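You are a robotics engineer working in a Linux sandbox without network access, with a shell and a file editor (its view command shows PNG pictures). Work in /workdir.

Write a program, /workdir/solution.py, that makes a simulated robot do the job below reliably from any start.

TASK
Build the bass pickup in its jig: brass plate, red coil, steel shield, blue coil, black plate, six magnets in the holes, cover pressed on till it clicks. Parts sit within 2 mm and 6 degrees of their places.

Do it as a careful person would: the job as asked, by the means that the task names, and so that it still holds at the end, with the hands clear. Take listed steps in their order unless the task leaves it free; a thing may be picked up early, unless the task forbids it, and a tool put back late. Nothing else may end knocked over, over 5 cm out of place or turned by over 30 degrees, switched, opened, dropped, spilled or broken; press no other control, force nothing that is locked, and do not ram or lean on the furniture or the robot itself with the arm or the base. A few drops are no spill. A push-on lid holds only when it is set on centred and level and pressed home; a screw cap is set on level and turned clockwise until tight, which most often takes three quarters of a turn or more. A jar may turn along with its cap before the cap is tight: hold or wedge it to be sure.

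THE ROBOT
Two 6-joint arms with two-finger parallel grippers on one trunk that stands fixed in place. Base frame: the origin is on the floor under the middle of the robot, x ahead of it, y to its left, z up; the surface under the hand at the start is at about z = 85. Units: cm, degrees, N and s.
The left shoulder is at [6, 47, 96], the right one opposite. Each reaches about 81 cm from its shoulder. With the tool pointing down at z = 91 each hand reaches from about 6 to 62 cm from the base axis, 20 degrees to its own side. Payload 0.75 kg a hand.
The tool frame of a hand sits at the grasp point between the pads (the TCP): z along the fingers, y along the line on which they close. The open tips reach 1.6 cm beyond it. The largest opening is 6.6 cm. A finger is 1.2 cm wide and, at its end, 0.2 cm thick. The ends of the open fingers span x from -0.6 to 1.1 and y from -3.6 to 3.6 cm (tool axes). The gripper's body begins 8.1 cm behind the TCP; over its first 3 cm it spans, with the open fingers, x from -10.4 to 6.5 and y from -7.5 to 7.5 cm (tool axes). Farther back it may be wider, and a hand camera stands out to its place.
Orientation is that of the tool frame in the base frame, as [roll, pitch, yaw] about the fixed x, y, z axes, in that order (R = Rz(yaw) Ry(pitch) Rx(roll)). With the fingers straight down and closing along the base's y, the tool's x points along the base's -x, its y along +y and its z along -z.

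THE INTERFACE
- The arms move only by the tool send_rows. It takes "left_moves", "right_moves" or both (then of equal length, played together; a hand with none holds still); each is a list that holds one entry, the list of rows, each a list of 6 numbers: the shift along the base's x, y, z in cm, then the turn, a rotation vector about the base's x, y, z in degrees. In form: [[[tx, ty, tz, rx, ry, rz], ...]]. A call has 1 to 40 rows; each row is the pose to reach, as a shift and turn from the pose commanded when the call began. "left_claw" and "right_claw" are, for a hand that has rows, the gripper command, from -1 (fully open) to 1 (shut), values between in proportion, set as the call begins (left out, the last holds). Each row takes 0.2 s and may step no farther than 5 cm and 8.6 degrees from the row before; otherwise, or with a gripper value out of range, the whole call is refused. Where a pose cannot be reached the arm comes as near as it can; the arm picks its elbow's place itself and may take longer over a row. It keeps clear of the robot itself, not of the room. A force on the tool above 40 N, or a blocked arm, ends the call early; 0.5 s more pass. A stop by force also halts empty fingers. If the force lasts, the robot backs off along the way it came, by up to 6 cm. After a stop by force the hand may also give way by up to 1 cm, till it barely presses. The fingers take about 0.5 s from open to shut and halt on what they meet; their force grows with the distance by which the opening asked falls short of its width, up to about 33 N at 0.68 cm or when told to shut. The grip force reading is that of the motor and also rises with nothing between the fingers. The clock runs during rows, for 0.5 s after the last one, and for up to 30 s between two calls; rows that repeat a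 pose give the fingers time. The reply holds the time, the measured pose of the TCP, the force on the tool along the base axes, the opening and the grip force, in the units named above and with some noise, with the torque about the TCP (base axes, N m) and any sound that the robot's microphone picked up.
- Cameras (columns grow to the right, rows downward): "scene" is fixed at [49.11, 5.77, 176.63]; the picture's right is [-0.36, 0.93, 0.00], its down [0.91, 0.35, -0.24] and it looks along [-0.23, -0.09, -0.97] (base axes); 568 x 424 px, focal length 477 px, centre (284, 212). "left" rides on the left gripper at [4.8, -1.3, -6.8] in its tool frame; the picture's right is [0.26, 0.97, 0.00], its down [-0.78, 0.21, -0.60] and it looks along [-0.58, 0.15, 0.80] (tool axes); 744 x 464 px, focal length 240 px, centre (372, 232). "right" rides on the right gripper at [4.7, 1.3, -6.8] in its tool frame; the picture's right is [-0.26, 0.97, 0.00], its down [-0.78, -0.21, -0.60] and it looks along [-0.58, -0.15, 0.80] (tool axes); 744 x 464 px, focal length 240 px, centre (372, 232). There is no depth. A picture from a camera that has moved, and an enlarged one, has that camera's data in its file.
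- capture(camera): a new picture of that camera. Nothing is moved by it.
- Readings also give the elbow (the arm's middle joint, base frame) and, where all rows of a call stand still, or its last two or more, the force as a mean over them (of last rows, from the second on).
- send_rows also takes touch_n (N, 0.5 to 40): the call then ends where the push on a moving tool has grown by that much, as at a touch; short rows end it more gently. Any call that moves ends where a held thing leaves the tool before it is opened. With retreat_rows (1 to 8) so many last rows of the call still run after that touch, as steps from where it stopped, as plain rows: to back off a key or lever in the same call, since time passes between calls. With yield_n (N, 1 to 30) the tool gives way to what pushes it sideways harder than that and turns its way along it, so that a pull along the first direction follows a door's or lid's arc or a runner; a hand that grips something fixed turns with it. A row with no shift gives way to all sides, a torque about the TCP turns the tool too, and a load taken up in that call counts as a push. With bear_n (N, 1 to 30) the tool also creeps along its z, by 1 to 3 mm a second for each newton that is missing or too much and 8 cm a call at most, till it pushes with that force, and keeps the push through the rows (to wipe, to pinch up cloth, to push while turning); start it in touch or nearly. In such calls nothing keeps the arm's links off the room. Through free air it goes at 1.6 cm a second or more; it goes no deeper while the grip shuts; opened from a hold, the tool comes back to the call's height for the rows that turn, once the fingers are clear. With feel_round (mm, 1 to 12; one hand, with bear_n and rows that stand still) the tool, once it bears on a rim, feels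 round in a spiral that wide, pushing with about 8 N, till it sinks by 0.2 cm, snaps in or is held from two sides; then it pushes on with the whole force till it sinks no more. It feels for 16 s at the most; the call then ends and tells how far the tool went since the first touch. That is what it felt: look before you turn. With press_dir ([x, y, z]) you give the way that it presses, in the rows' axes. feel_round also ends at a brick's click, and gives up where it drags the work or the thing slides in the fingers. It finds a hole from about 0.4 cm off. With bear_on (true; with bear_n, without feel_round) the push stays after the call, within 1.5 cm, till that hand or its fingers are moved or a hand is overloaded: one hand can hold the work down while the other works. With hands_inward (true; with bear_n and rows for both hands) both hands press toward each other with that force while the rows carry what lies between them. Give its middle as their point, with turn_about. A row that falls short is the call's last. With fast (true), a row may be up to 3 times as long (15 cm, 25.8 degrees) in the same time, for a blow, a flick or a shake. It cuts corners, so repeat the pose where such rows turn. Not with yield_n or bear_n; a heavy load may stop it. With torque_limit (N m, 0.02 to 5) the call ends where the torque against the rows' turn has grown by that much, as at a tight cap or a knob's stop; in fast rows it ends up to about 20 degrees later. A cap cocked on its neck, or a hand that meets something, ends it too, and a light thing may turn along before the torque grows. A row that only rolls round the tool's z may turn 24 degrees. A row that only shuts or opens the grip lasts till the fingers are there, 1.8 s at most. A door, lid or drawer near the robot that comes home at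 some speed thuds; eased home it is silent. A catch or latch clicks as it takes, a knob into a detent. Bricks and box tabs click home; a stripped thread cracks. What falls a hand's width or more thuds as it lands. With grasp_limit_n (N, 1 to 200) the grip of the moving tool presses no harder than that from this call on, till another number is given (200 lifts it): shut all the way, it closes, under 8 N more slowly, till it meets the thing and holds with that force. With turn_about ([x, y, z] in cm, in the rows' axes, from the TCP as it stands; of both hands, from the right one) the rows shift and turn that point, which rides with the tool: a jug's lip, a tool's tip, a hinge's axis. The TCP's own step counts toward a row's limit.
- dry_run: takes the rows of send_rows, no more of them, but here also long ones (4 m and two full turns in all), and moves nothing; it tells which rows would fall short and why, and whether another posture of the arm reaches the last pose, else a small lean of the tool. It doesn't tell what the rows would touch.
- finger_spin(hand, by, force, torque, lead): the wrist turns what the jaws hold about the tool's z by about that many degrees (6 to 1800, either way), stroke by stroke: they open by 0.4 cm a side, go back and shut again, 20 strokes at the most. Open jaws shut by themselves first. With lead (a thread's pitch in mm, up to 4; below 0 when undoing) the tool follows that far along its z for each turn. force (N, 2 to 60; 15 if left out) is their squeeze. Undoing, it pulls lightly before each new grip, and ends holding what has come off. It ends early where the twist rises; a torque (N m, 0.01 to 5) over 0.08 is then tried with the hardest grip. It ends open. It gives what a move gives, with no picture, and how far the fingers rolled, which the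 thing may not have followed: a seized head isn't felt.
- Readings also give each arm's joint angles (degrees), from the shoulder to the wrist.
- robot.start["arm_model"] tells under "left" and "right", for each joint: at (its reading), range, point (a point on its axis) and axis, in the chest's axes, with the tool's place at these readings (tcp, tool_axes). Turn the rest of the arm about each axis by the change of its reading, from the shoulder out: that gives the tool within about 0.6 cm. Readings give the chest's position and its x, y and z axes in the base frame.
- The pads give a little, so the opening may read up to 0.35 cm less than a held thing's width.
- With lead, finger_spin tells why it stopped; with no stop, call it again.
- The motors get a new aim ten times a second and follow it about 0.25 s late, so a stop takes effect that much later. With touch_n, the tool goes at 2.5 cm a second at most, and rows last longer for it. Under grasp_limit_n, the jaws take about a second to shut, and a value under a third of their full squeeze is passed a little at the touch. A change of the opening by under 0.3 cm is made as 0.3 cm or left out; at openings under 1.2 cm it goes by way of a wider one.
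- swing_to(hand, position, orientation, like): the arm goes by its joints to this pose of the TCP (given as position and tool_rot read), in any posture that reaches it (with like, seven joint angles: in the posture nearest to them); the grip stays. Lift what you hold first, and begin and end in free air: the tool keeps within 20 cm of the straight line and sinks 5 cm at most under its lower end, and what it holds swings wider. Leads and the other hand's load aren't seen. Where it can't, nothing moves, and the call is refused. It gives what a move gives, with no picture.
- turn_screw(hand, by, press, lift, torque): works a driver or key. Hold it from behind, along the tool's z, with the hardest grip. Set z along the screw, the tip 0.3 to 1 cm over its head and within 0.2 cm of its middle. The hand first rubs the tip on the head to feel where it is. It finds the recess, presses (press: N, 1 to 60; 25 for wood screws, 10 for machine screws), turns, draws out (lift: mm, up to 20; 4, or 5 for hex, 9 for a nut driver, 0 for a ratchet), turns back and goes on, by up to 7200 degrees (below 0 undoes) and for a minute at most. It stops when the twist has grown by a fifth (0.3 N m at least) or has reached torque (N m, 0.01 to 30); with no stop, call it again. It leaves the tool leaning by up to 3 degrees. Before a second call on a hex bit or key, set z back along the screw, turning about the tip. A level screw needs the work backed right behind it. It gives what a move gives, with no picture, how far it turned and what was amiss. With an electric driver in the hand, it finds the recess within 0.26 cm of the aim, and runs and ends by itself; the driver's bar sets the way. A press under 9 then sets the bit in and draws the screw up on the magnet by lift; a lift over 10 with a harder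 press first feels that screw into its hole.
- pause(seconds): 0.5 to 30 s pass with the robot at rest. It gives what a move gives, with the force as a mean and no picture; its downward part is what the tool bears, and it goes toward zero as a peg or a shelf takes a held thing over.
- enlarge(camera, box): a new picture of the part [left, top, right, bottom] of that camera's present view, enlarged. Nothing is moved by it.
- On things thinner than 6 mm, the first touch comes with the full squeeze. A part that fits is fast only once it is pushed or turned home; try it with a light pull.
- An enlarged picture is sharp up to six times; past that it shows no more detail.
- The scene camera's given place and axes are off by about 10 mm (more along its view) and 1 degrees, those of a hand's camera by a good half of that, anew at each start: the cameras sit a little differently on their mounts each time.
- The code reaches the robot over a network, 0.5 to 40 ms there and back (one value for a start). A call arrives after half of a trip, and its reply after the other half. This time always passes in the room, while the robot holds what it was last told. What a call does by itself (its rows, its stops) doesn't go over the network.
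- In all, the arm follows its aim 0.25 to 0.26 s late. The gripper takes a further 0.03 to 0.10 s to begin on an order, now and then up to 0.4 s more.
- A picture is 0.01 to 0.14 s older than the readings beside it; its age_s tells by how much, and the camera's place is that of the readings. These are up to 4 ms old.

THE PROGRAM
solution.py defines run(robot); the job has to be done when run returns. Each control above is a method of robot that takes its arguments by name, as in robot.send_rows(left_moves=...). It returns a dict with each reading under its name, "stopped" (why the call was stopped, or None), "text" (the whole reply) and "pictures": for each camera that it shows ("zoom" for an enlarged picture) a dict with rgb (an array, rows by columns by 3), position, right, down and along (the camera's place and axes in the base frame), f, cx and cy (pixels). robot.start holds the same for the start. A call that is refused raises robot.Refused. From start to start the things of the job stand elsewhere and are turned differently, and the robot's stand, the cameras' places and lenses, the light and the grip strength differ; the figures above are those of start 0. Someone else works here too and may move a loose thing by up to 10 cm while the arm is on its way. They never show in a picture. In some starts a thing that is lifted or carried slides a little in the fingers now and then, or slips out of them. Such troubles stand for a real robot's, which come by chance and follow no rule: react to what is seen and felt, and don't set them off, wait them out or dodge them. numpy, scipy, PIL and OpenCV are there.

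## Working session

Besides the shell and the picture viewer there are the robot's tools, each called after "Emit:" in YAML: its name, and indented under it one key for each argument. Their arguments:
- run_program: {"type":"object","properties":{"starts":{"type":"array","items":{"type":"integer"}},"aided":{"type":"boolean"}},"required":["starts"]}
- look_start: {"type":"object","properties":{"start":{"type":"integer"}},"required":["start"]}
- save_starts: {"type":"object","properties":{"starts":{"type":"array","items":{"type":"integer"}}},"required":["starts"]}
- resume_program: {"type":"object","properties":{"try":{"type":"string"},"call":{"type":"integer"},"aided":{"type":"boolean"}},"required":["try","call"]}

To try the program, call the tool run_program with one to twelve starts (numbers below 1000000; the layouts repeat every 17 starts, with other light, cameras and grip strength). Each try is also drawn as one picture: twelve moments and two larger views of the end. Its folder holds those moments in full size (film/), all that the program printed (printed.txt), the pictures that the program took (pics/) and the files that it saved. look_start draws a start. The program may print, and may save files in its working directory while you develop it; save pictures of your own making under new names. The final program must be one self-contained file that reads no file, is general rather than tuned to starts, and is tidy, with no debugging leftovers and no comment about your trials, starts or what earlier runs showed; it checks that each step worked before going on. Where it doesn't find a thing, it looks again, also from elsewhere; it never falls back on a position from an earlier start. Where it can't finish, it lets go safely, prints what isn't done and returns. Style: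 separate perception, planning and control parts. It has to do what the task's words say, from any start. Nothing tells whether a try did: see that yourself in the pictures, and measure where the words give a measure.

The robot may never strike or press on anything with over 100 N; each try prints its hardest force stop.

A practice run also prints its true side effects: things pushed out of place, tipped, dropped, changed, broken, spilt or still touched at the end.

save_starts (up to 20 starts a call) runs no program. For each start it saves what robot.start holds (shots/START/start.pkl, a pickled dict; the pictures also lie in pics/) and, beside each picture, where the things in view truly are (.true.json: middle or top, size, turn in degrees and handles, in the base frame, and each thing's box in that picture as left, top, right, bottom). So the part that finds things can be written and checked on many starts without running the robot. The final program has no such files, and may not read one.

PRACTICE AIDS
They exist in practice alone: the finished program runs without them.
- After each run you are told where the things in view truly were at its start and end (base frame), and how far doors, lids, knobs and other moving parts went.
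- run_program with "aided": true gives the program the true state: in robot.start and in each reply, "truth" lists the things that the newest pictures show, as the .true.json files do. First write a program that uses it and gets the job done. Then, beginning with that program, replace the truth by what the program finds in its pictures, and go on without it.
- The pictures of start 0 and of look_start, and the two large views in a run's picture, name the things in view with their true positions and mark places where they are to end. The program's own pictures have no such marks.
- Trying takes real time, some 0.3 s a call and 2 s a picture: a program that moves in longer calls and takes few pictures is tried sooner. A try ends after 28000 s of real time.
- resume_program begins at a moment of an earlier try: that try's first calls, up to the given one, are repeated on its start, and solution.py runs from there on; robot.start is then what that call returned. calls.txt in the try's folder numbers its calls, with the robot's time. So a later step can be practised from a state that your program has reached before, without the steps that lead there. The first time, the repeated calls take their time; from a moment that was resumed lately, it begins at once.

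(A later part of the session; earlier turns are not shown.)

Emit:
run_program:
  starts: [55,56,61,66]
  aided: true

```text
start 55: the program ran to its end; ended at 239 s after 158 calls; force stops 0; side effects: none; picture: runs/022_start55/film.png
truly, at the start (base frame, cm): brass plate middle [47.5, 6.2, 87.7], turned -2.0 degrees; red coil middle [47.0, -6.5, 86.8], turned -2.0 degrees; steel shield middle [46.8, -12.7, 86.4], turned -2.0 degrees; blue coil middle [47.7, 12.6, 86.8], turned -2.0 degrees; black plate middle [47.2, -0.3, 86.4], turned -2.0 degrees; pole magnet middle [31.4, -19.5, 86.9], turned -94.0 degrees; pole magnet middle [31.2, -23.5, 86.9], turned -94.0 degrees; pole magnet middle [30.9, -27.5, 86.9], turned -94.0 degrees; pole magnet middle [35.2, -19.7, 86.9], turned -94.0 degrees; pole magnet middle [35.0, -23.7, 86.9], turned -94.0 degrees; pole magnet middle [34.7, -27.7, 86.9], turned -94.0 degrees; pickup cover middle [48.0, 19.2, 87.6], turned -2.0 degrees; magnet rack middle [33.1, -23.6, 85.7], turned -94.0 degrees; pickup parts rack middle [47.4, 3.1, 85.6], turned -92.0 degrees; felt buffing block middle [63.0, -18.0, 86.5], turned -78.0 degrees; wax tin lid middle [65.0, -28.0, 87.9], turned -90.0 degrees
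truly, at the end (base frame, cm): brass plate middle [47.5, 6.2, 87.7], turned -2.0 degrees; red coil middle [47.0, -6.5, 86.8], turned -2.0 degrees; steel shield middle [46.8, -12.7, 86.4], turned -2.0 degrees; blue coil middle [47.7, 12.6, 86.8], turned -2.0 degrees; black plate middle [47.2, -0.3, 86.4], turned -2.0 degrees; pole magnet middle [31.5, -19.4, 86.9], turned -90.0 degrees; pole magnet middle [30.9, -10.3, 85.5], turned 103.0 degrees; pole magnet middle [34.2, -18.1, 86.9], turned -173.0 degrees; pole magnet middle [31.5, -11.1, 85.5], turned -75.0 degrees; pole magnet middle [34.9, -23.7, 86.9], turned -98.0 degrees; pole magnet middle [36.6, -2.2, 86.9], turned -63.0 degrees; pickup cover middle [48.0, 19.2, 87.6], turned -2.0 degrees; magnet rack middle [33.1, -23.5, 85.7], turned -94.0 degrees
c157 The pickup is built.
 mag: mag: mag: mag: mag: mag:

start 56: the program ran to its end; ended at 250 s after 160 calls; force stops 0; side effects: none; picture: runs/022_start56/film.png
truly, at the start (base frame, cm): brass plate middle [42.4, 1.9, 87.7], turned -1.0 degrees; red coil middle [42.2, -10.9, 86.8], turned -1.0 degrees; steel shield middle [42.1, -17.1, 86.4], turned -1.0 degrees; blue coil middle [42.5, 8.3, 86.8], turned -1.0 degrees; black plate middle [42.3, -4.7, 86.4], turned -1.0 degrees; pole magnet middle [28.1, -16.1, 86.9], turned -105.0 degrees; pole magnet middle [27.1, -19.9, 86.9], turned -105.0 degrees; pole magnet middle [26.0, -23.8, 86.9], turned -105.0 degrees; pole magnet middle [31.8, -17.0, 86.9], turned -105.0 degrees; pole magnet middle [30.7, -20.9, 86.9], turned -105.0 degrees; pole magnet middle [29.7, -24.8, 86.9], turned -105.0 degrees; pickup cover middle [42.6, 14.9, 87.6], turned -1.0 degrees; magnet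 rack middle [28.9, -20.4, 85.7], turned -105.0 degrees; pickup parts rack middle [42.3, -1.3, 85.6], turned -91.0 degrees; wax tin lid middle [60.0, -28.0, 87.9], turned -90.0 degrees; felt buffing block middle [58.0, -18.0, 86.5], turned -78.0 degrees
truly, at the end (base frame, cm): brass plate middle [42.4, 1.9, 87.7], turned -1.0 degrees; red coil middle [42.2, -10.9, 86.8], turned -1.0 degrees; steel shield middle [42.1, -17.1, 86.4], turned -1.0 degrees; blue coil middle [42.5, 8.3, 86.8], turned -1.0 degrees; black plate middle [42.3, -4.7, 86.4], turned -1.0 degrees; pole magnet middle [27.9, -16.2, 86.9], turned -106.0 degrees; pole magnet middle [29.2, -11.2, 85.5], turned 169.0 degrees; pole magnet middle [27.4, -13.4, 85.5], turned -69.0 degrees; pole magnet middle [31.2, -14.3, 86.2], turned -82.0 degrees; pole magnet middle [30.2, -21.3, 87.2], turned -112.0 degrees; pole magnet middle [28.3, -3.3, 86.9], turned -59.0 degrees; pickup cover middle [42.6, 14.9, 87.6], turned -1.0 degrees; magnet rack middle [28.7, -20.6, 85.7], turned -104.0 degrees; wax tin lid middle [60.0, -28.0, 87.9], turned -90.0 degrees; wax tin middle [60.0, -28.0, 86.4], turned -90.0 degrees; felt buffing block middle [58.0, -18.0, 86.5], turned -78.0 degrees
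c159 The pickup is built.
 mag: mag: mag: mag: mag: mag:

start 61: the program ran to its end; ended at 242 s after 159 calls; force stops 0; side effects: none; picture: runs/022_start61/film.png
truly, at the start (base frame, cm): brass plate middle [53.0, -1.3, 87.7], turned -3.0 degrees; red coil middle [52.4, -14.1, 86.8], turned -3.0 degrees; steel shield middle [52.1, -20.3, 86.4], turned -3.0 degrees; blue coil middle [53.3, 5.1, 86.8], turned -3.0 degrees; black plate middle [52.7, -7.9, 86.4], turned -3.0 degrees; pole magnet middle [37.2, -16.0, 86.9], turned -96.0 degrees; pole magnet middle [36.8, -20.0, 86.9], turned -96.0 degrees; pole magnet middle [36.3, -24.0, 86.9], turned -96.0 degrees; pole magnet middle [41.0, -16.5, 86.9], turned -96.0 degrees; pole magnet middle [40.5, -20.4, 86.9], turned -96.0 degrees; pole magnet middle [40.1, -24.4, 86.9], turned -96.0 degrees; pickup cover middle [53.6, 11.7, 87.6], turned -3.0 degrees; magnet rack middle [38.7, -20.2, 85.7], turned -96.0 degrees; pickup parts rack middle [52.8, -4.5, 85.6], turned -93.0 degrees; felt buffing block middle [68.0, -18.0, 86.5], turned -78.0 degrees; wax tin lid middle [70.0, -28.0, 87.9], turned -90.0 degrees
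truly, at the end (base frame, cm): brass plate middle [53.0, -1.3, 87.7], turned -3.0 degrees; red coil middle [52.4, -14.1, 86.8], turned -3.0 degrees; steel shield middle [52.1, -20.3, 86.4], turned -3.0 degrees; blue coil middle [53.3, 5.1, 86.8], turned -3.0 degrees; black plate middle [52.7, -7.9, 86.4], turned -3.0 degrees; pole magnet middle [37.0, -16.2, 86.9], turned -99.0 degrees; pole magnet middle [37.5, -12.7, 85.5], turned 0.0 degrees; pole magnet middle [34.9, -10.2, 85.5], turned 66.0 degrees; pole magnet middle [38.7, -14.8, 86.9], turned -53.0 degrees; pole magnet middle [40.3, -20.5, 86.9], turned -101.0 degrees; pole magnet middle [39.8, -4.0, 86.9], turned 4.0 degrees; pickup cover middle [53.6, 11.7, 87.6], turned -3.0 degrees; magnet rack middle [38.4, -20.3, 85.7], turned -96.0 degrees
c158 The pickup is built.
 mag: mag: mag: mag: mag: mag:

start 66: the program ran to its end; ended at 282 s after 170 calls; force stops 0; side effects: pu pole2 on the floor; picture: runs/022_start66/film.png
truly, at the start (base frame, cm): brass plate middle [42.3, 12.4, 87.7], turned 1.0 degrees; red coil middle [42.6, -0.4, 86.8], turned 1.0 degrees; steel shield middle [42.8, -6.6, 86.4], turned 1.0 degrees; blue coil middle [42.1, 18.8, 86.8], turned 1.0 degrees; black plate middle [42.5, 5.8, 86.4], turned 1.0 degrees; pole magnet middle [26.1, -5.7, 86.9], turned -94.0 degrees; pole magnet middle [25.9, -9.7, 86.9], turned -94.0 degrees; pole magnet middle [25.6, -13.7, 86.9], turned -94.0 degrees; pole magnet middle [29.9, -6.0, 86.9], turned -94.0 degrees; pole magnet middle [29.7, -10.0, 86.9], turned -94.0 degrees; pole magnet middle [29.4, -14.0, 86.9], turned -94.0 degrees; pickup cover middle [42.0, 25.4, 87.6], turned 1.0 degrees; magnet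 rack middle [27.8, -9.9, 85.7], turned -94.0 degrees; pickup parts rack middle [42.4, 9.2, 85.6], turned -89.0 degrees; felt buffing block middle [58.0, -8.0, 86.5], turned -78.0 degrees; sanding block middle [58.0, 4.0, 86.5], turned -10.0 degrees
truly, at the end (base frame, cm): brass plate middle [42.3, 12.4, 87.7], turned 1.0 degrees; red coil middle [42.6, -0.4, 86.8], turned 1.0 degrees; steel shield middle [42.8, -6.6, 86.4], turned 1.0 degrees; blue coil middle [42.1, 18.8, 86.8], turned 1.0 degrees; black plate middle [42.5, 5.8, 86.4], turned 1.0 degrees; pole magnet middle [26.1, -5.2, 86.9], turned -179.0 degrees; pole magnet middle [28.1, 0.8, 87.8], turned -84.0 degrees; pole magnet middle [32.6, -0.7, 85.5], turned -108.0 degrees; pole magnet middle [29.6, -10.1, 86.9], turned -96.0 degrees; pole magnet middle [31.1, 9.2, 86.9], turned -51.0 degrees; pickup cover middle [42.0, 25.4, 87.6], turned 1.0 degrees; magnet rack middle [27.7, -10.0, 85.7], turned -94.0 degrees; pickup parts rack middle [42.4, 9.2, 85.6], turned -89.0 degrees
c169 The pickup is built.
 mag: mag: mag: mag: mag: mag:
```

```bash
cd /workdir && ls && cat dev/build.sh && wc -l src/*.py
```

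```text
__pycache__
dev
pics
runs
shots
solution.py
src
src_bak18
src_bak19
src_bak21
start0
#!/bin/bash
# usage: dev/build.sh [extra files appended]
cd /workdir; cat src/*.py "$@" > solution.py; python -m py_compile solution.py && wc -l solution.py
   87 src/a_geo.py
  162 src/b_shapes.py
  312 src/c_vision.py
  144 src/d_scene.py
  131 src/e_eye.py
  122 src/e_stock.py
  136 src/f_plan.py
  249 src/g_arm.py
  234 src/h_hand.py
  187 src/i_job.py
 1764 total
```

```bash
cd /workdir && cat src/a_geo.py src/b_shapes.py src/c_vision.py
```

```text
import copy
from dataclasses import dataclass

import cv2
import numpy as np
from scipy.linalg import block_diag
from scipy.spatial.transform import Rotation


class Trouble(Exception):
    """A step did not work out."""


class Lost(Trouble):
    """The pictures do not agree with what is believed of the bench."""


class Missing(Trouble):
    def __init__(self, thing):
        super().__init__(f'the {thing.name} is not where it was')
        self.thing = thing


# ======================================================================================
# Rigid-body helpers. Poses are 4x4 matrices; lengths are in cm and angles in degrees.
# ======================================================================================

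def turn(vector):
    """Rotation matrix of a rotation vector."""
    return cv2.Rodrigues(np.radians(np.asarray(vector, float)))[0]


def turn_vector(matrix):
    return Rotation.from_matrix(matrix).as_rotvec(degrees=True)


def pose(position=(0, 0, 0), rotation=None):
    result = np.eye(4)
    result[:3, 3] = position
    if rotation is not None:
        result[:3, :3] = rotation
    return result


def flat_pose(position, yaw):
    return pose(position, turn([0, 0, yaw]))


def inverse(frame):
    rotation = frame[:3, :3].T
    return pose(-rotation @ frame[:3, 3], rotation)


def apply(frame, points):
    return np.asarray(points, float) @ frame[:3, :3].T + frame[:3, 3]


def difference(goal, frame):
    """Shift and turn, in the outer axes, that take frame to goal."""
    return np.r_[goal[:3, 3] - frame[:3, 3], turn_vector(goal[:3, :3] @ frame[:3, :3].T)]


def moved(frame, step):
    """Frame shifted and turned about its own origin, in the outer axes."""
    rotation = turn(step[3:]) @ frame[:3, :3] if len(step) > 3 else frame[:3, :3]
    return pose(frame[:3, 3] + step[:3], rotation)


def raised(frame, height):
    return moved(frame, [0, 0, height])


def yaw_of(frame):
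    return np.degrees(np.arctan2(frame[1, 0], frame[0, 0]))


def lean_of(frame):
    return np.degrees(np.arccos(np.clip(frame[2, 2], -1, 1)))


def wrap(angle, period=360.0):
    return (angle + period / 2) % period - period / 2


def norm(vector):
    return float(np.linalg.norm(vector))


# ======================================================================================
# What the things look like. A thing's frame sits in the middle of its underside, with x
# along its length and z up.
# ======================================================================================

BENCH = 85.0
SAMPLE = 0.06                       # spacing of the points along a modelled edge
HOLES = (np.arange(6) - 2.5) * 1.7  # places of the magnet holes along a part
PIN_X, PIN_RADIUS, PIN_TOP = 5.6, 0.2, 2.9
JIG_TOP, FENCE, RAIL_TOP = 1.4, 0.44, 1.3
MAGNET_RADIUS, MAGNET_LENGTH = 0.475, 2.8
SOCKETS = [(x, y, 0.5) for y in (-1.9, 1.9) for x in (-4.0, 0.0, 4.0)]


class Shape:
    """The edges by which a thing is recognised and the blocks with which it hides others."""

    def __init__(self, length, width, height):
        self.size = np.array([length, width, height])
        self.edges = np.zeros((0, 13))  # point, tangent, wall's normal, wall's height, trust, at foot, rounding
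        self.blocks = []                # lowest and highest corner

    def add(self, points, tangents, wall, trust, foot_trust, rounding=0.0):
        """Edges that run anticlockwise round a face, with a wall of that height below."""
        count = len(points)
        normals = np.cross(tangents, [0, 0, 1])
        top = np.c_[points, tangents, normals, np.tile([wall, trust, 0, rounding], (count, 1))]
        foot = np.c_[points - [0, 0, wall], tangents, normals, np.tile([-wall, foot_trust, 1, 0], (count, 1))]
        self.edges = np.vstack([self.edges] + [top] * (trust > 0) + [foot] * (foot_trust > 0))

    def line(self, start, end, wall=0.0, trust=1.0, foot_trust=0.0, rounding=0.0):
        """With rounding, this is the axis of a rod, whose outline shows to the right of it."""
        start, end = np.array(start, float), np.array(end, float)
        count = max(1, round(norm(end - start) / SAMPLE))
        points = start + np.outer((np.arange(count) + 0.5) / count, end - start)
        self.add(points, np.tile((end - start) / norm(end - start), (count, 1)), wall, trust, foot_trust, rounding)

    def arc(self, centre, radius, first=0, last=360, wall=0.0, trust=1.0, foot_trust=0.0):
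        count = max(1, round(radius * np.radians(abs(last - first)) / SAMPLE))
        angles = np.radians(first + (last - first) * (np.arange(count) + 0.5) / count)
        outward = np.c_[np.cos(angles), np.sin(angles), np.zeros(count)]
        tangents = np.sign(last - first) * np.cross([0, 0, 1], outward)
        self.add(np.array(centre) + radius * outward, tangents, wall, trust, foot_trust)

    def hole(self, centre, radius, wall, trust=1.0):
        self.arc(centre, radius, 360, 0, wall, trust)

    def outline(self, centre, length, width, corner=0.0, wall=0.0, trust=1.0, foot_trust=0.0):
        inset = max(corner, 0.08)
        for quarter in range(4):
            frame = flat_pose(centre, 90 * quarter)
            out, along = (length / 2, width / 2) if quarter % 2 == 0 else (width / 2, length / 2)
            self.line(*apply(frame, [[out, inset - along, 0], [out, along - inset, 0]]), wall, trust, foot_trust)
            if corner:
                middle = apply(frame, [out - corner, along - corner, 0])
                self.arc(middle, corner, 90 * quarter, 90 * quarter + 90, wall, trust, foot_trust)

    def block(self, x, y, length, width, foot, top):
        self.blocks.append([[x - length / 2, y - width / 2, foot], [x + length / 2, y + width / 2, top]])

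    def post(self, x, y, radius, foot, top):
        self.line((x, y, foot), (x, y, top), rounding=radius)
        self.line((x, y, top), (x, y, foot), rounding=radius)
        self.block(x, y, 1.7 * radius, 1.7 * radius, foot, top)


def layer_shape(height, foot_trust=0.0, stripes=False):
    shape = Shape(12.2, 2.7, height)
    shape.outline((0, 0, height), 12.19, 2.69, 0.53, height, foot_trust=foot_trust)
    shape.block(0, 0, 12.2, 2.7, 0, height)
    for x in HOLES:
        shape.hole((x, 0, height), 0.492, height)
    for side in (-1, 1):
        shape.hole((side * PIN_X, 0, height), 0.215, height)
        if stripes:
            shape.outline((0, side * 0.97, height), 10.41, 0.58)
    return shape


def brass_shape():
    """Its rim mirrors the light, so the chamfered tips of its pins count for more."""
    shape = Shape(13.2, 3.4, 0.5)
    shape.outline((0, 0, 0.485), 13.19, 3.39, 0, 0.47, 0.6, foot_trust=0.6)
    shape.block(0, 0, 13.2, 3.4, 0, 0.5)
    for side in (-1, 1):
        shape.post(side * PIN_X, 0, PIN_RADIUS, 0.55, PIN_TOP - 0.15)
        shape.arc((side * PIN_X, 0, PIN_TOP - 0.1), PIN_RADIUS, wall=2.3, trust=4.0, foot_trust=1.5)
        shape.arc((side * PIN_X, 0, PIN_TOP), PIN_RADIUS / 2, trust=4.0)
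    return shape


def cover_shape():
    shape = Shape(13.0, 3.4, 2.7)
    shape.outline((0, 0, 2.7), 13.03, 3.4, 0.32, 2.7, foot_trust=0.5)
    shape.block(0, 0, 13.0, 3.4, 0, 2.7)
    for x in HOLES:
        shape.hole((x, 0, 2.7), 0.517, 0.15)
    return shape


def magnet_shape():
    shape = Shape(2 * MAGNET_RADIUS, 2 * MAGNET_RADIUS, MAGNET_LENGTH)
    shape.arc((0, 0, MAGNET_LENGTH - 0.08), MAGNET_RADIUS, wall=2.7)
    shape.arc((0, 0, MAGNET_LENGTH), MAGNET_RADIUS - 0.08, trust=0.5)
    shape.arc((0, 0, MAGNET_LENGTH - 0.08), MAGNET_RADIUS, wall=MAGNET_LENGTH - 0.16, trust=0, foot_trust=1.0)
    shape.post(0, 0, MAGNET_RADIUS, 0.1, MAGNET_LENGTH - 0.1)
    return shape


def jig_shape():
    shape = Shape(17.0, 6.4, JIG_TOP)
    shape.outline((0, 0, JIG_TOP - 0.02), 17.0, 6.38, 0.12, JIG_TOP - 0.15, foot_trust=0.2)
    shape.block(0, 0, 17.0, 6.4, 0, JIG_TOP)
    for end in (-1, 1):
        shape.arc((end * 7.82, 0, JIG_TOP + 0.04), 0.333)
        for side in (-1, 1):
            for x, y, length, width in ((6.845, 1.34, 0.37, 1.57), (6.06, 1.94, 1.19, 0.37)):
                shape.outline((end * x, side * y, JIG_TOP + FENCE - 0.02), length, width, 0, FENCE, 0.3)
                shape.block(end * x, side * y, length, width, JIG_TOP, JIG_TOP + FENCE - 0.02)
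    return shape


def magnet_rack_shape():
    shape = Shape(11.6, 6.8, 1.4)
    shape.outline((0, 0, 1.4), 11.6, 6.8, 0, 1.3)
    shape.block(0, 0, 11.6, 6.8, 0, 1.4)
    return shape


SHAPES = {
    'jig': jig_shape(),
    'magnet rack': magnet_rack_shape(),
    'brass plate': brass_shape(),
    'red coil': layer_shape(1.0, stripes=True),
    'steel shield': layer_shape(0.2),
    'blue coil': layer_shape(1.0, stripes=True),
    'black plate': layer_shape(0.2, foot_trust=1.0),
    'cover': cover_shape(),
    'magnet': magnet_shape(),
}


def finger_shape(opening):
    """The edges of both fingers that a hand camera sees against the bench, in the tool frame."""
    shape = Shape(0, 0, 0)
    for side in (-1, 1):
        place = np.array([[0.714, 0.018, 1.6], [-0.25, 0.018, 1.6], [-1.136, 0.263, -0.9],
                          [0.714, 0.233, 1.6], [1.238, 1.294, -0.9]]) + [0, opening / 2, 0]
        place[:, 1] *= side
        for start, end, first, last in ((0, 1, 0.1, 0.9), (1, 2, 0.05, 1.4), (3, 4, 0.05, 0.85)):
            shape.line(*(place[start] + share * (place[end] - place[start]) for share in (first, last)))
    return shape


def finger_hulls(opening):
    """For each finger, the corners of two solids that together enclose it, in the tool frame."""
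    sections = [(1.66, -0.33, 0.79, -0.04, 0.3), (-0.9, -1.24, 1.33, 0.17, 1.4),
                (-2.2, -1.72, 1.55, 0.28, 1.95), (-5.5, -3.0, 2.3, 0.3, 5.8)]
    return [np.array([[x, side * (opening / 2 + y), z] for z, *spans in sections[first:first + count]
                      for x in spans[:2] for y in spans[2:]])
            for side in (-1, 1) for first, count in ((0, 3), (2, 2))]

# ======================================================================================
# Perception, part 1: fitting modelled edges to pictures.
# ======================================================================================

SPACING = 2.5     # pixels between the places at which an edge is measured
EDGE_NOISE = 1.5  # pixels; generous, since neighbouring measurements err alike
# Doubts of the pose of a thing on the bench: the spread of its shift and turn, in the base's axes.
AT_REST = np.array([0.05, 0.05, 0.03, 0.2, 0.2, 0.25])
RELEASED = np.array([0.1, 0.1, 0.2, 1.2, 1.2, 0.5])
ROUGH = np.array([0.5, 0.5, 0, 0, 0, 2.5])
ASTRAY = np.array([0.5, 0.5, 0.6, 3.0, 3.0, 3.0])


class Thing:
    """A shape at a pose; doubt is the spread of that pose's shift and turn."""

    def __init__(self, name, frame, doubt=(0, 0, 0, 0, 0, 0), shape=None):
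        self.name = name
        self.shape = shape or SHAPES[name]
        self.frame = frame
        self.doubt = np.array(doubt, float)
        self.loose = False  # whether it may turn out to be farther off than that
        self.seen = 0.0     # length of its edges in view at the last fit, in pixels
        self.support = 0.0  # share of that length which the picture bore out

    @property
    def shown(self):
        """A magnet mirrors its surroundings, so that less of its outline stands out."""
        return self.seen > 30 and self.support > (0.4 if self.name == 'magnet' else 0.5)

    def take_over(self, found):
        self.frame, self.seen, self.support = found.frame, found.seen, found.support
        self.doubt = np.minimum(self.doubt, np.maximum(found.doubt, AT_REST))


def edge_contrast(rgb):
    """Squared contrast at each pixel, with the edge's direction as a doubled angle."""
    smooth = cv2.GaussianBlur(rgb.astype(np.float32), (0, 0), 0.8)
    scale = 1 / (8 * (40 + 0.4 * cv2.GaussianBlur(smooth.mean(axis=2), (0, 0), 3)))[..., None]
    across = cv2.Sobel(smooth, cv2.CV_32F, 1, 0) * scale
    down = cv2.Sobel(smooth, cv2.CV_32F, 0, 1) * scale
    return np.dstack([(across ** 2 - down ** 2).sum(axis=2), 2 * (across * down).sum(axis=2)])


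def edge_field(contrast, blur):
    """Edge directions, all of about equal strength, spread over that many pixels."""
    strength = np.linalg.norm(contrast, axis=2, keepdims=True)
    return cv2.GaussianBlur(contrast / (strength + 0.06 ** 2), (0, 0), blur)


class View:
    """One picture, ready for the search for edges."""

    def __init__(self, picture):
        axes = np.array([picture['right'], picture['down'], picture['along']], float).T
        self.camera = pose(picture['position'], Rotation.from_matrix(axes).as_matrix())
        self.focal = float(picture['f'])
        self.centre = np.array([picture['cx'], picture['cy']], float)
        self.rgb = np.asarray(picture['rgb'], np.uint8)
        self.size = np.array(self.rgb.shape[1::-1])
        self.free = np.ones(self.rgb.shape[:2], np.uint8)
        self.contrast = edge_contrast(self.rgb)
        self.fields = {}

    def pixels(self, local):
        return self.centre + self.focal * local[..., :2] / np.maximum(local[..., 2:], 0.05)

    def project(self, points, camera):
        return self.pixels(apply(inverse(camera), points))

    def sample(self, image, pixels):
        grid = (pixels - 0.5).astype(np.float32)
        return cv2.remap(image, grid[..., 0], grid[..., 1], cv2.INTER_LINEAR, borderMode=cv2.BORDER_CONSTANT)

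    def shows(self, pixels, margin=3):
        inside = np.all((pixels > margin) & (pixels < self.size - margin), axis=-1)
        cells = np.clip(pixels, 0, self.size - 1).astype(int)
        return inside & (self.free[cells[..., 1], cells[..., 0]] > 0)

    def blank(self, corners, camera):
        """Leave out what lies behind the solid with these corners."""
        pixels = np.clip(self.project(corners, camera), -5000, 5000)
        cv2.fillPoly(self.free, [cv2.convexHull(pixels.astype(np.int32))], 0)
        self.fields = {}

    def field(self, blur):
        if blur not in self.fields:
            self.fields[blur] = edge_field(self.contrast * self.free[..., None], blur)
        return self.fields[blur]

    def nearest_edges(self, pixels, normals, reach):
        """Offset along each normal to the likeliest edge, and how clear that edge is."""
        steps = np.arange(-np.ceil(reach) - 1, np.ceil(reach) + 1.1, 0.5 if reach < 4 else 1.0)
        contrast = self.sample(self.contrast, pixels[:, None] + steps[:, None] * normals[:, None])
        strength = np.sqrt(np.maximum(0, np.einsum('nsk,nk->ns', contrast, doubled(normals))))
        before, here, after = strength[:, :-2], strength[:, 1:-1], strength[:, 2:]
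        clear = np.where((here >= before) & (here > after), here ** 2 / (here ** 2 + 0.05 ** 2), 0)
        best = np.argmax(clear * np.sqrt(here) * np.exp(-0.5 * (steps[1:-1] / (0.6 * reach)) ** 2), axis=1)
        rows = np.arange(len(pixels))
        before, here, after = before[rows, best], here[rows, best], after[rows, best]
        between = np.clip(0.5 * (after - before) / (2 * here - before - after + 1e-9), -0.5, 0.5)
        return steps[best + 1] + between * (steps[1] - steps[0]), clear[rows, best]


def doubled(normals):
    return np.stack([normals[..., 0] ** 2 - normals[..., 1] ** 2, 2 * normals[..., 0] * normals[..., 1]], axis=-1)


def hidden(points, eye, thing, margin):
    """Whether the thing's blocks, grown by the margin, stand between the eye and each point."""
    if not thing.shape.blocks:
        return np.zeros(len(points), bool)
    inward = inverse(thing.frame)
    start = apply(inward, eye)
    rays = apply(inward, points) - start
    blocks = np.array(thing.shape.blocks) + np.outer([-1, 1], [margin, margin, -0.02]) - start
    cuts = blocks[None] / np.where(np.abs(rays) < 1e-9, 1e-9, rays)[:, None, None]
    enter, leave = cuts.min(axis=2).max(axis=2), cuts.max(axis=2).min(axis=2)
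    return np.any((enter < leave) & (enter < 1) & (leave > 0), axis=1)


def image_normals(view, camera, points, tangents):
    """Pixels of the points, the edges' normals there and the pixels that one sample spans."""
    pixels = view.project(points, camera)
    along = view.project(points + SAMPLE * tangents, camera) - pixels
    span = np.linalg.norm(along, axis=1) + 1e-9
    return pixels, along[:, ::-1] * [1, -1] / span[:, None], span


def visible_edges(view, camera, thing, others):
    """Points, tangents and weights of the thing's edges that can be told apart in the view."""
    eye = apply(inverse(thing.frame), camera[:3, 3])
    edges = thing.shape.edges.copy()
    sideways = np.cross(edges[:, 3:6], eye - edges[:, :3])
    edges[:, :3] += edges[:, 12:] * sideways / (np.linalg.norm(sideways, axis=1, keepdims=True) + 1e-9)
    local_camera = inverse(thing.frame) @ camera
    pixels, normals, span = image_normals(view, local_camera, edges[:, :3], edges[:, 3:6])
    wall = np.abs(np.sum(normals * (view.project(edges[:, :3] - np.outer(edges[:, 9], [0, 0, 1]), local_camera)
                                    - pixels), axis=1))
    facing = np.sum(edges[:, 6:9] * (eye - edges[:, :3]), axis=1) > 0
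    usable = np.where(edges[:, 11] > 0, facing & ((wall > 3.5) | (edges[:, 10] >= 1)),
                      ~facing | (wall < 0.7) | (wall > 3.5))
    usable &= view.shows(pixels) & (apply(inverse(local_camera), edges[:, :3])[:, 2] > 1)
    chosen = np.flatnonzero(usable)
    travelled = np.cumsum(np.minimum(span[chosen], SPACING)) // SPACING
    edges = edges[chosen[np.diff(travelled, prepend=0) > 0]]
    points = apply(thing.frame, edges[:, :3])
    shown = ~hidden(points, camera[:3, 3], thing, -0.15)
    for other in others:
        if other is not thing:
            shown &= ~hidden(points, camera[:3, 3], other, 0.08)
    return edges[shown, :3], edges[shown, 3:6], edges[shown, 10]


def pixel_slopes(view, camera, points, normals):
    """How far each point's pixel goes along its normal when the point is shifted."""
    local = apply(inverse(camera), points)
    slope = np.c_[normals, -np.sum(normals * local[:, :2], axis=1) / local[:, 2]] * view.focal / local[:, 2:]
    return slope @ camera[:3, :3].T


def measure(view, camera, frame, edges, reach):
    """Pixel offsets of the edges, their weights, and the offsets' change with a shift of each point."""
    points, tangents = apply(frame, edges[0]), edges[1] @ frame[:3, :3].T
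    pixels, normals, _ = image_normals(view, camera, points, tangents)
    offsets, clear = view.nearest_edges(pixels, normals, reach)
    return points, offsets, clear * edges[2], pixel_slopes(view, camera, points, normals)


def voting_weights(tangents, trust):
    """The edges' weights in judging a match; the few crosswise ones alone show a lengthwise shift."""
    across, along = (trust * tangents[:, axis] ** 2 for axis in (1, 0))
    return trust + across * np.clip(along.sum() / (across.sum() + 4) - 1, 0, 4)


def motion_slopes(points, slope, centre):
    """Change of each pixel offset with a shift of the points and their turn about the centre."""
    return np.c_[slope, np.radians(np.cross(points - centre, slope))]


def spread(doubt):
    return np.diag(np.maximum(doubt, 1e-4) ** 2)


@dataclass
class Fit:
    """A camera and things as a picture shows them."""
    camera: np.ndarray
    covariance: np.ndarray
    things: list

    @property
    def seen(self):
        return sum(thing.seen for thing in self.things)

    @property
    def support(self):
        return sum(thing.seen * thing.support for thing in self.things) / max(1.0, self.seen)


def fit(views, camera, covariance, things, blockers=(), reaches=(4, 3, 2, 1.5), start=None):
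    """Adjust a camera and copies of the things, within their doubts, till the edges match the views.

    The views share the camera. Start is a first guess for the camera and each thing.
    """
    priors = [camera] + [thing.frame for thing in things]
    frames = list(start or priors)
    things = [copy.copy(thing) for thing in things]
    stiffness = block_diag(np.linalg.inv(covariance), *(np.linalg.inv(spread(thing.doubt)) for thing in things))
    for index, reach in enumerate(reaches):
        for thing, frame in zip(things, frames[1:]):
            thing.frame, thing.seen, thing.support = frame, 0.0, 0.0
        if index in (0, len(reaches) - 2):
            sights = [(number, view, visible_edges(view, frames[0], thing, things + list(blockers)))
                      for number, thing in enumerate(things) for view in views]
            sights = [sight for sight in sights if len(sight[2][0])]
        if not sights:
            return Fit(camera, covariance, things)
        measured = []
        for number, view, edges in sights:
            points, offsets, weights, slope = measure(view, frames[0], frames[number + 1], edges, reach)
            rows = np.zeros((len(points), len(stiffness)))
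            rows[:, :6] = -motion_slopes(points, slope, frames[0][:3, 3])
            rows[:, 6 * number + 6:6 * number + 12] = motion_slopes(points, slope, frames[number + 1][:3, 3])
            measured.append((rows, offsets, weights, edges[2], voting_weights(*edges[1:]), np.full(len(points), number)))
        rows, offsets, weights, trust, votes, owners = map(np.concatenate, zip(*measured))
        pull = stiffness @ np.concatenate([difference(prior, frame) for prior, frame in zip(priors, frames)])
        step = np.zeros(len(stiffness))
        for width in (0.7, 0.45, 0.3):
            robust = weights / (1 + ((offsets - rows @ step) / (width * reach)) ** 2) ** 2 / EDGE_NOISE ** 2
            information = rows.T @ (rows * robust[:, None]) + stiffness
            step = np.linalg.solve(information, rows.T @ (robust * offsets) + pull)
        frames = [moved(frame, part) for frame, part in zip(frames, step.reshape(-1, 6))]
    agreed = votes * weights / trust * (np.abs(offsets - rows @ step) < 1.0)
    posterior = np.linalg.inv(information)
    for number, thing in enumerate(things):
        thing.frame = frames[number + 1]
        thing.seen = SPACING * trust[owners == number].sum()
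        thing.support = agreed[owners == number].sum() / max(votes[owners == number].sum(), 1.0)
        thing.doubt = np.sqrt(np.diag(posterior))[6 * number + 6:6 * number + 12]
    return Fit(frames[0], posterior[:6, :6], things)


def motions_about(centre, steps):
    motions = np.tile(np.eye(4), (len(steps), 1, 1))
    motions[:, :3, :3] = Rotation.from_rotvec(steps[:, 3:], degrees=True).as_matrix()
    motions[:, :3, 3] = centre + steps[:, :3] - motions[:, :3, :3] @ centre
    return motions


def lattice(counts):
    """All integer vectors within the ellipsoid of these half axes."""
    axes = [np.arange(-int(count), int(count) + 1) for count in counts]
    grid = np.stack(np.meshgrid(*axes, indexing='ij'), axis=-1).reshape(-1, len(counts))
    return grid[np.sum((grid / np.maximum(counts, 1e-9)) ** 2, axis=1) <= 1.2]


def likely_motions(view, camera, things, blockers, centre, covariance, count=3):
    """The rigid motions of all the things together, about the centre, that best match the view.

    The motions that the covariance allows are tried coarsely on blurred edges, the best ever more finely.
    """
    sights = [(thing, visible_edges(view, camera, thing, list(things) + list(blockers))) for thing in things]
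    points = np.vstack([apply(thing.frame, edges[0]) for thing, edges in sights])
    tangents = np.vstack([edges[1] @ thing.frame[:3, :3].T for thing, edges in sights])
    trust = np.concatenate([voting_weights(*edges[1:]) for _, edges in sights])
    if len(points) < 10:
        return []
    points, tangents, trust = (part[::1 + len(points) // 260] for part in (points, tangents, trust))
    normals = image_normals(view, camera, points, tangents)[1]
    directions = doubled(normals) * trust[:, None]
    root = np.linalg.cholesky(covariance)
    slopes = motion_slopes(points, pixel_slopes(view, camera, points, normals), centre) @ root
    _, pixel_spread, axes = np.linalg.svd(slopes / np.sqrt(len(points)), full_matrices=False)
    pixel_spread += 1e-6
    per_pixel = axes @ root.T / pixel_spread[:, None]
    pitch = 2.0
    while np.prod(2 * np.floor(3 * pixel_spread / pitch) + 1) > 250000:
        pitch *= 1.15
    trials = lattice(3 * pixel_spread / pitch) * pitch
    while True:
        field, scores = view.field(0.6 * pitch), []
        for batch in np.array_split(trials, 1 + len(trials) // 2000):
            local = inverse(camera) @ motions_about(centre, batch @ per_pixel)
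            landing = view.pixels(points @ local[:, :3, :3].transpose(0, 2, 1) + local[:, None, :3, 3])
            scores.append(np.einsum('mnk,nk->m', view.sample(field, landing), directions))
        scores = np.concatenate(scores) * np.exp(-0.01 * np.sum((trials / pixel_spread) ** 2, axis=1))
        best = []
        while len(best) < (count if pitch <= 2 else 10 * count) and scores.max() > -np.inf:
            best.append(trials[np.argmax(scores)])
            scores[np.linalg.norm(trials - best[-1], axis=1) < 1.5 * pitch] = -np.inf
        if pitch <= 2:
            return list(motions_about(centre, np.array(best) @ per_pixel))
        pitch = max(2.0, pitch / 1.8)
        trials = np.vstack(np.array(best)[:, None] + lattice(1.6 * (3 * pixel_spread > pitch)) * pitch)


def place_camera(views, camera, covariance, things, blockers=()):
    """The best fit of a camera whose pose may be far off."""
    motions = likely_motions(views[-1], camera, things, blockers, camera[:3, 3], covariance)
    starts = [[inverse(motion) @ camera] + [thing.frame for thing in things] for motion in motions] + [None]
    return max((fit(views, camera, covariance, things, blockers, start=start) for start in starts),
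               key=lambda result: result.support)


def place_thing(view, camera, thing, blockers=()):
    """The best fit of a thing whose pose may be far off, seen by a camera whose pose is known."""
    motions = likely_motions(view, camera, [thing], blockers, thing.frame[:3, 3], spread(thing.doubt))
    starts = [[camera, motion @ thing.frame] for motion in motions] + [None]
    return max((fit([view], camera, spread(np.zeros(6)), [thing], blockers, start=start) for start in starts),
               key=lambda result: result.support).things[0]
```

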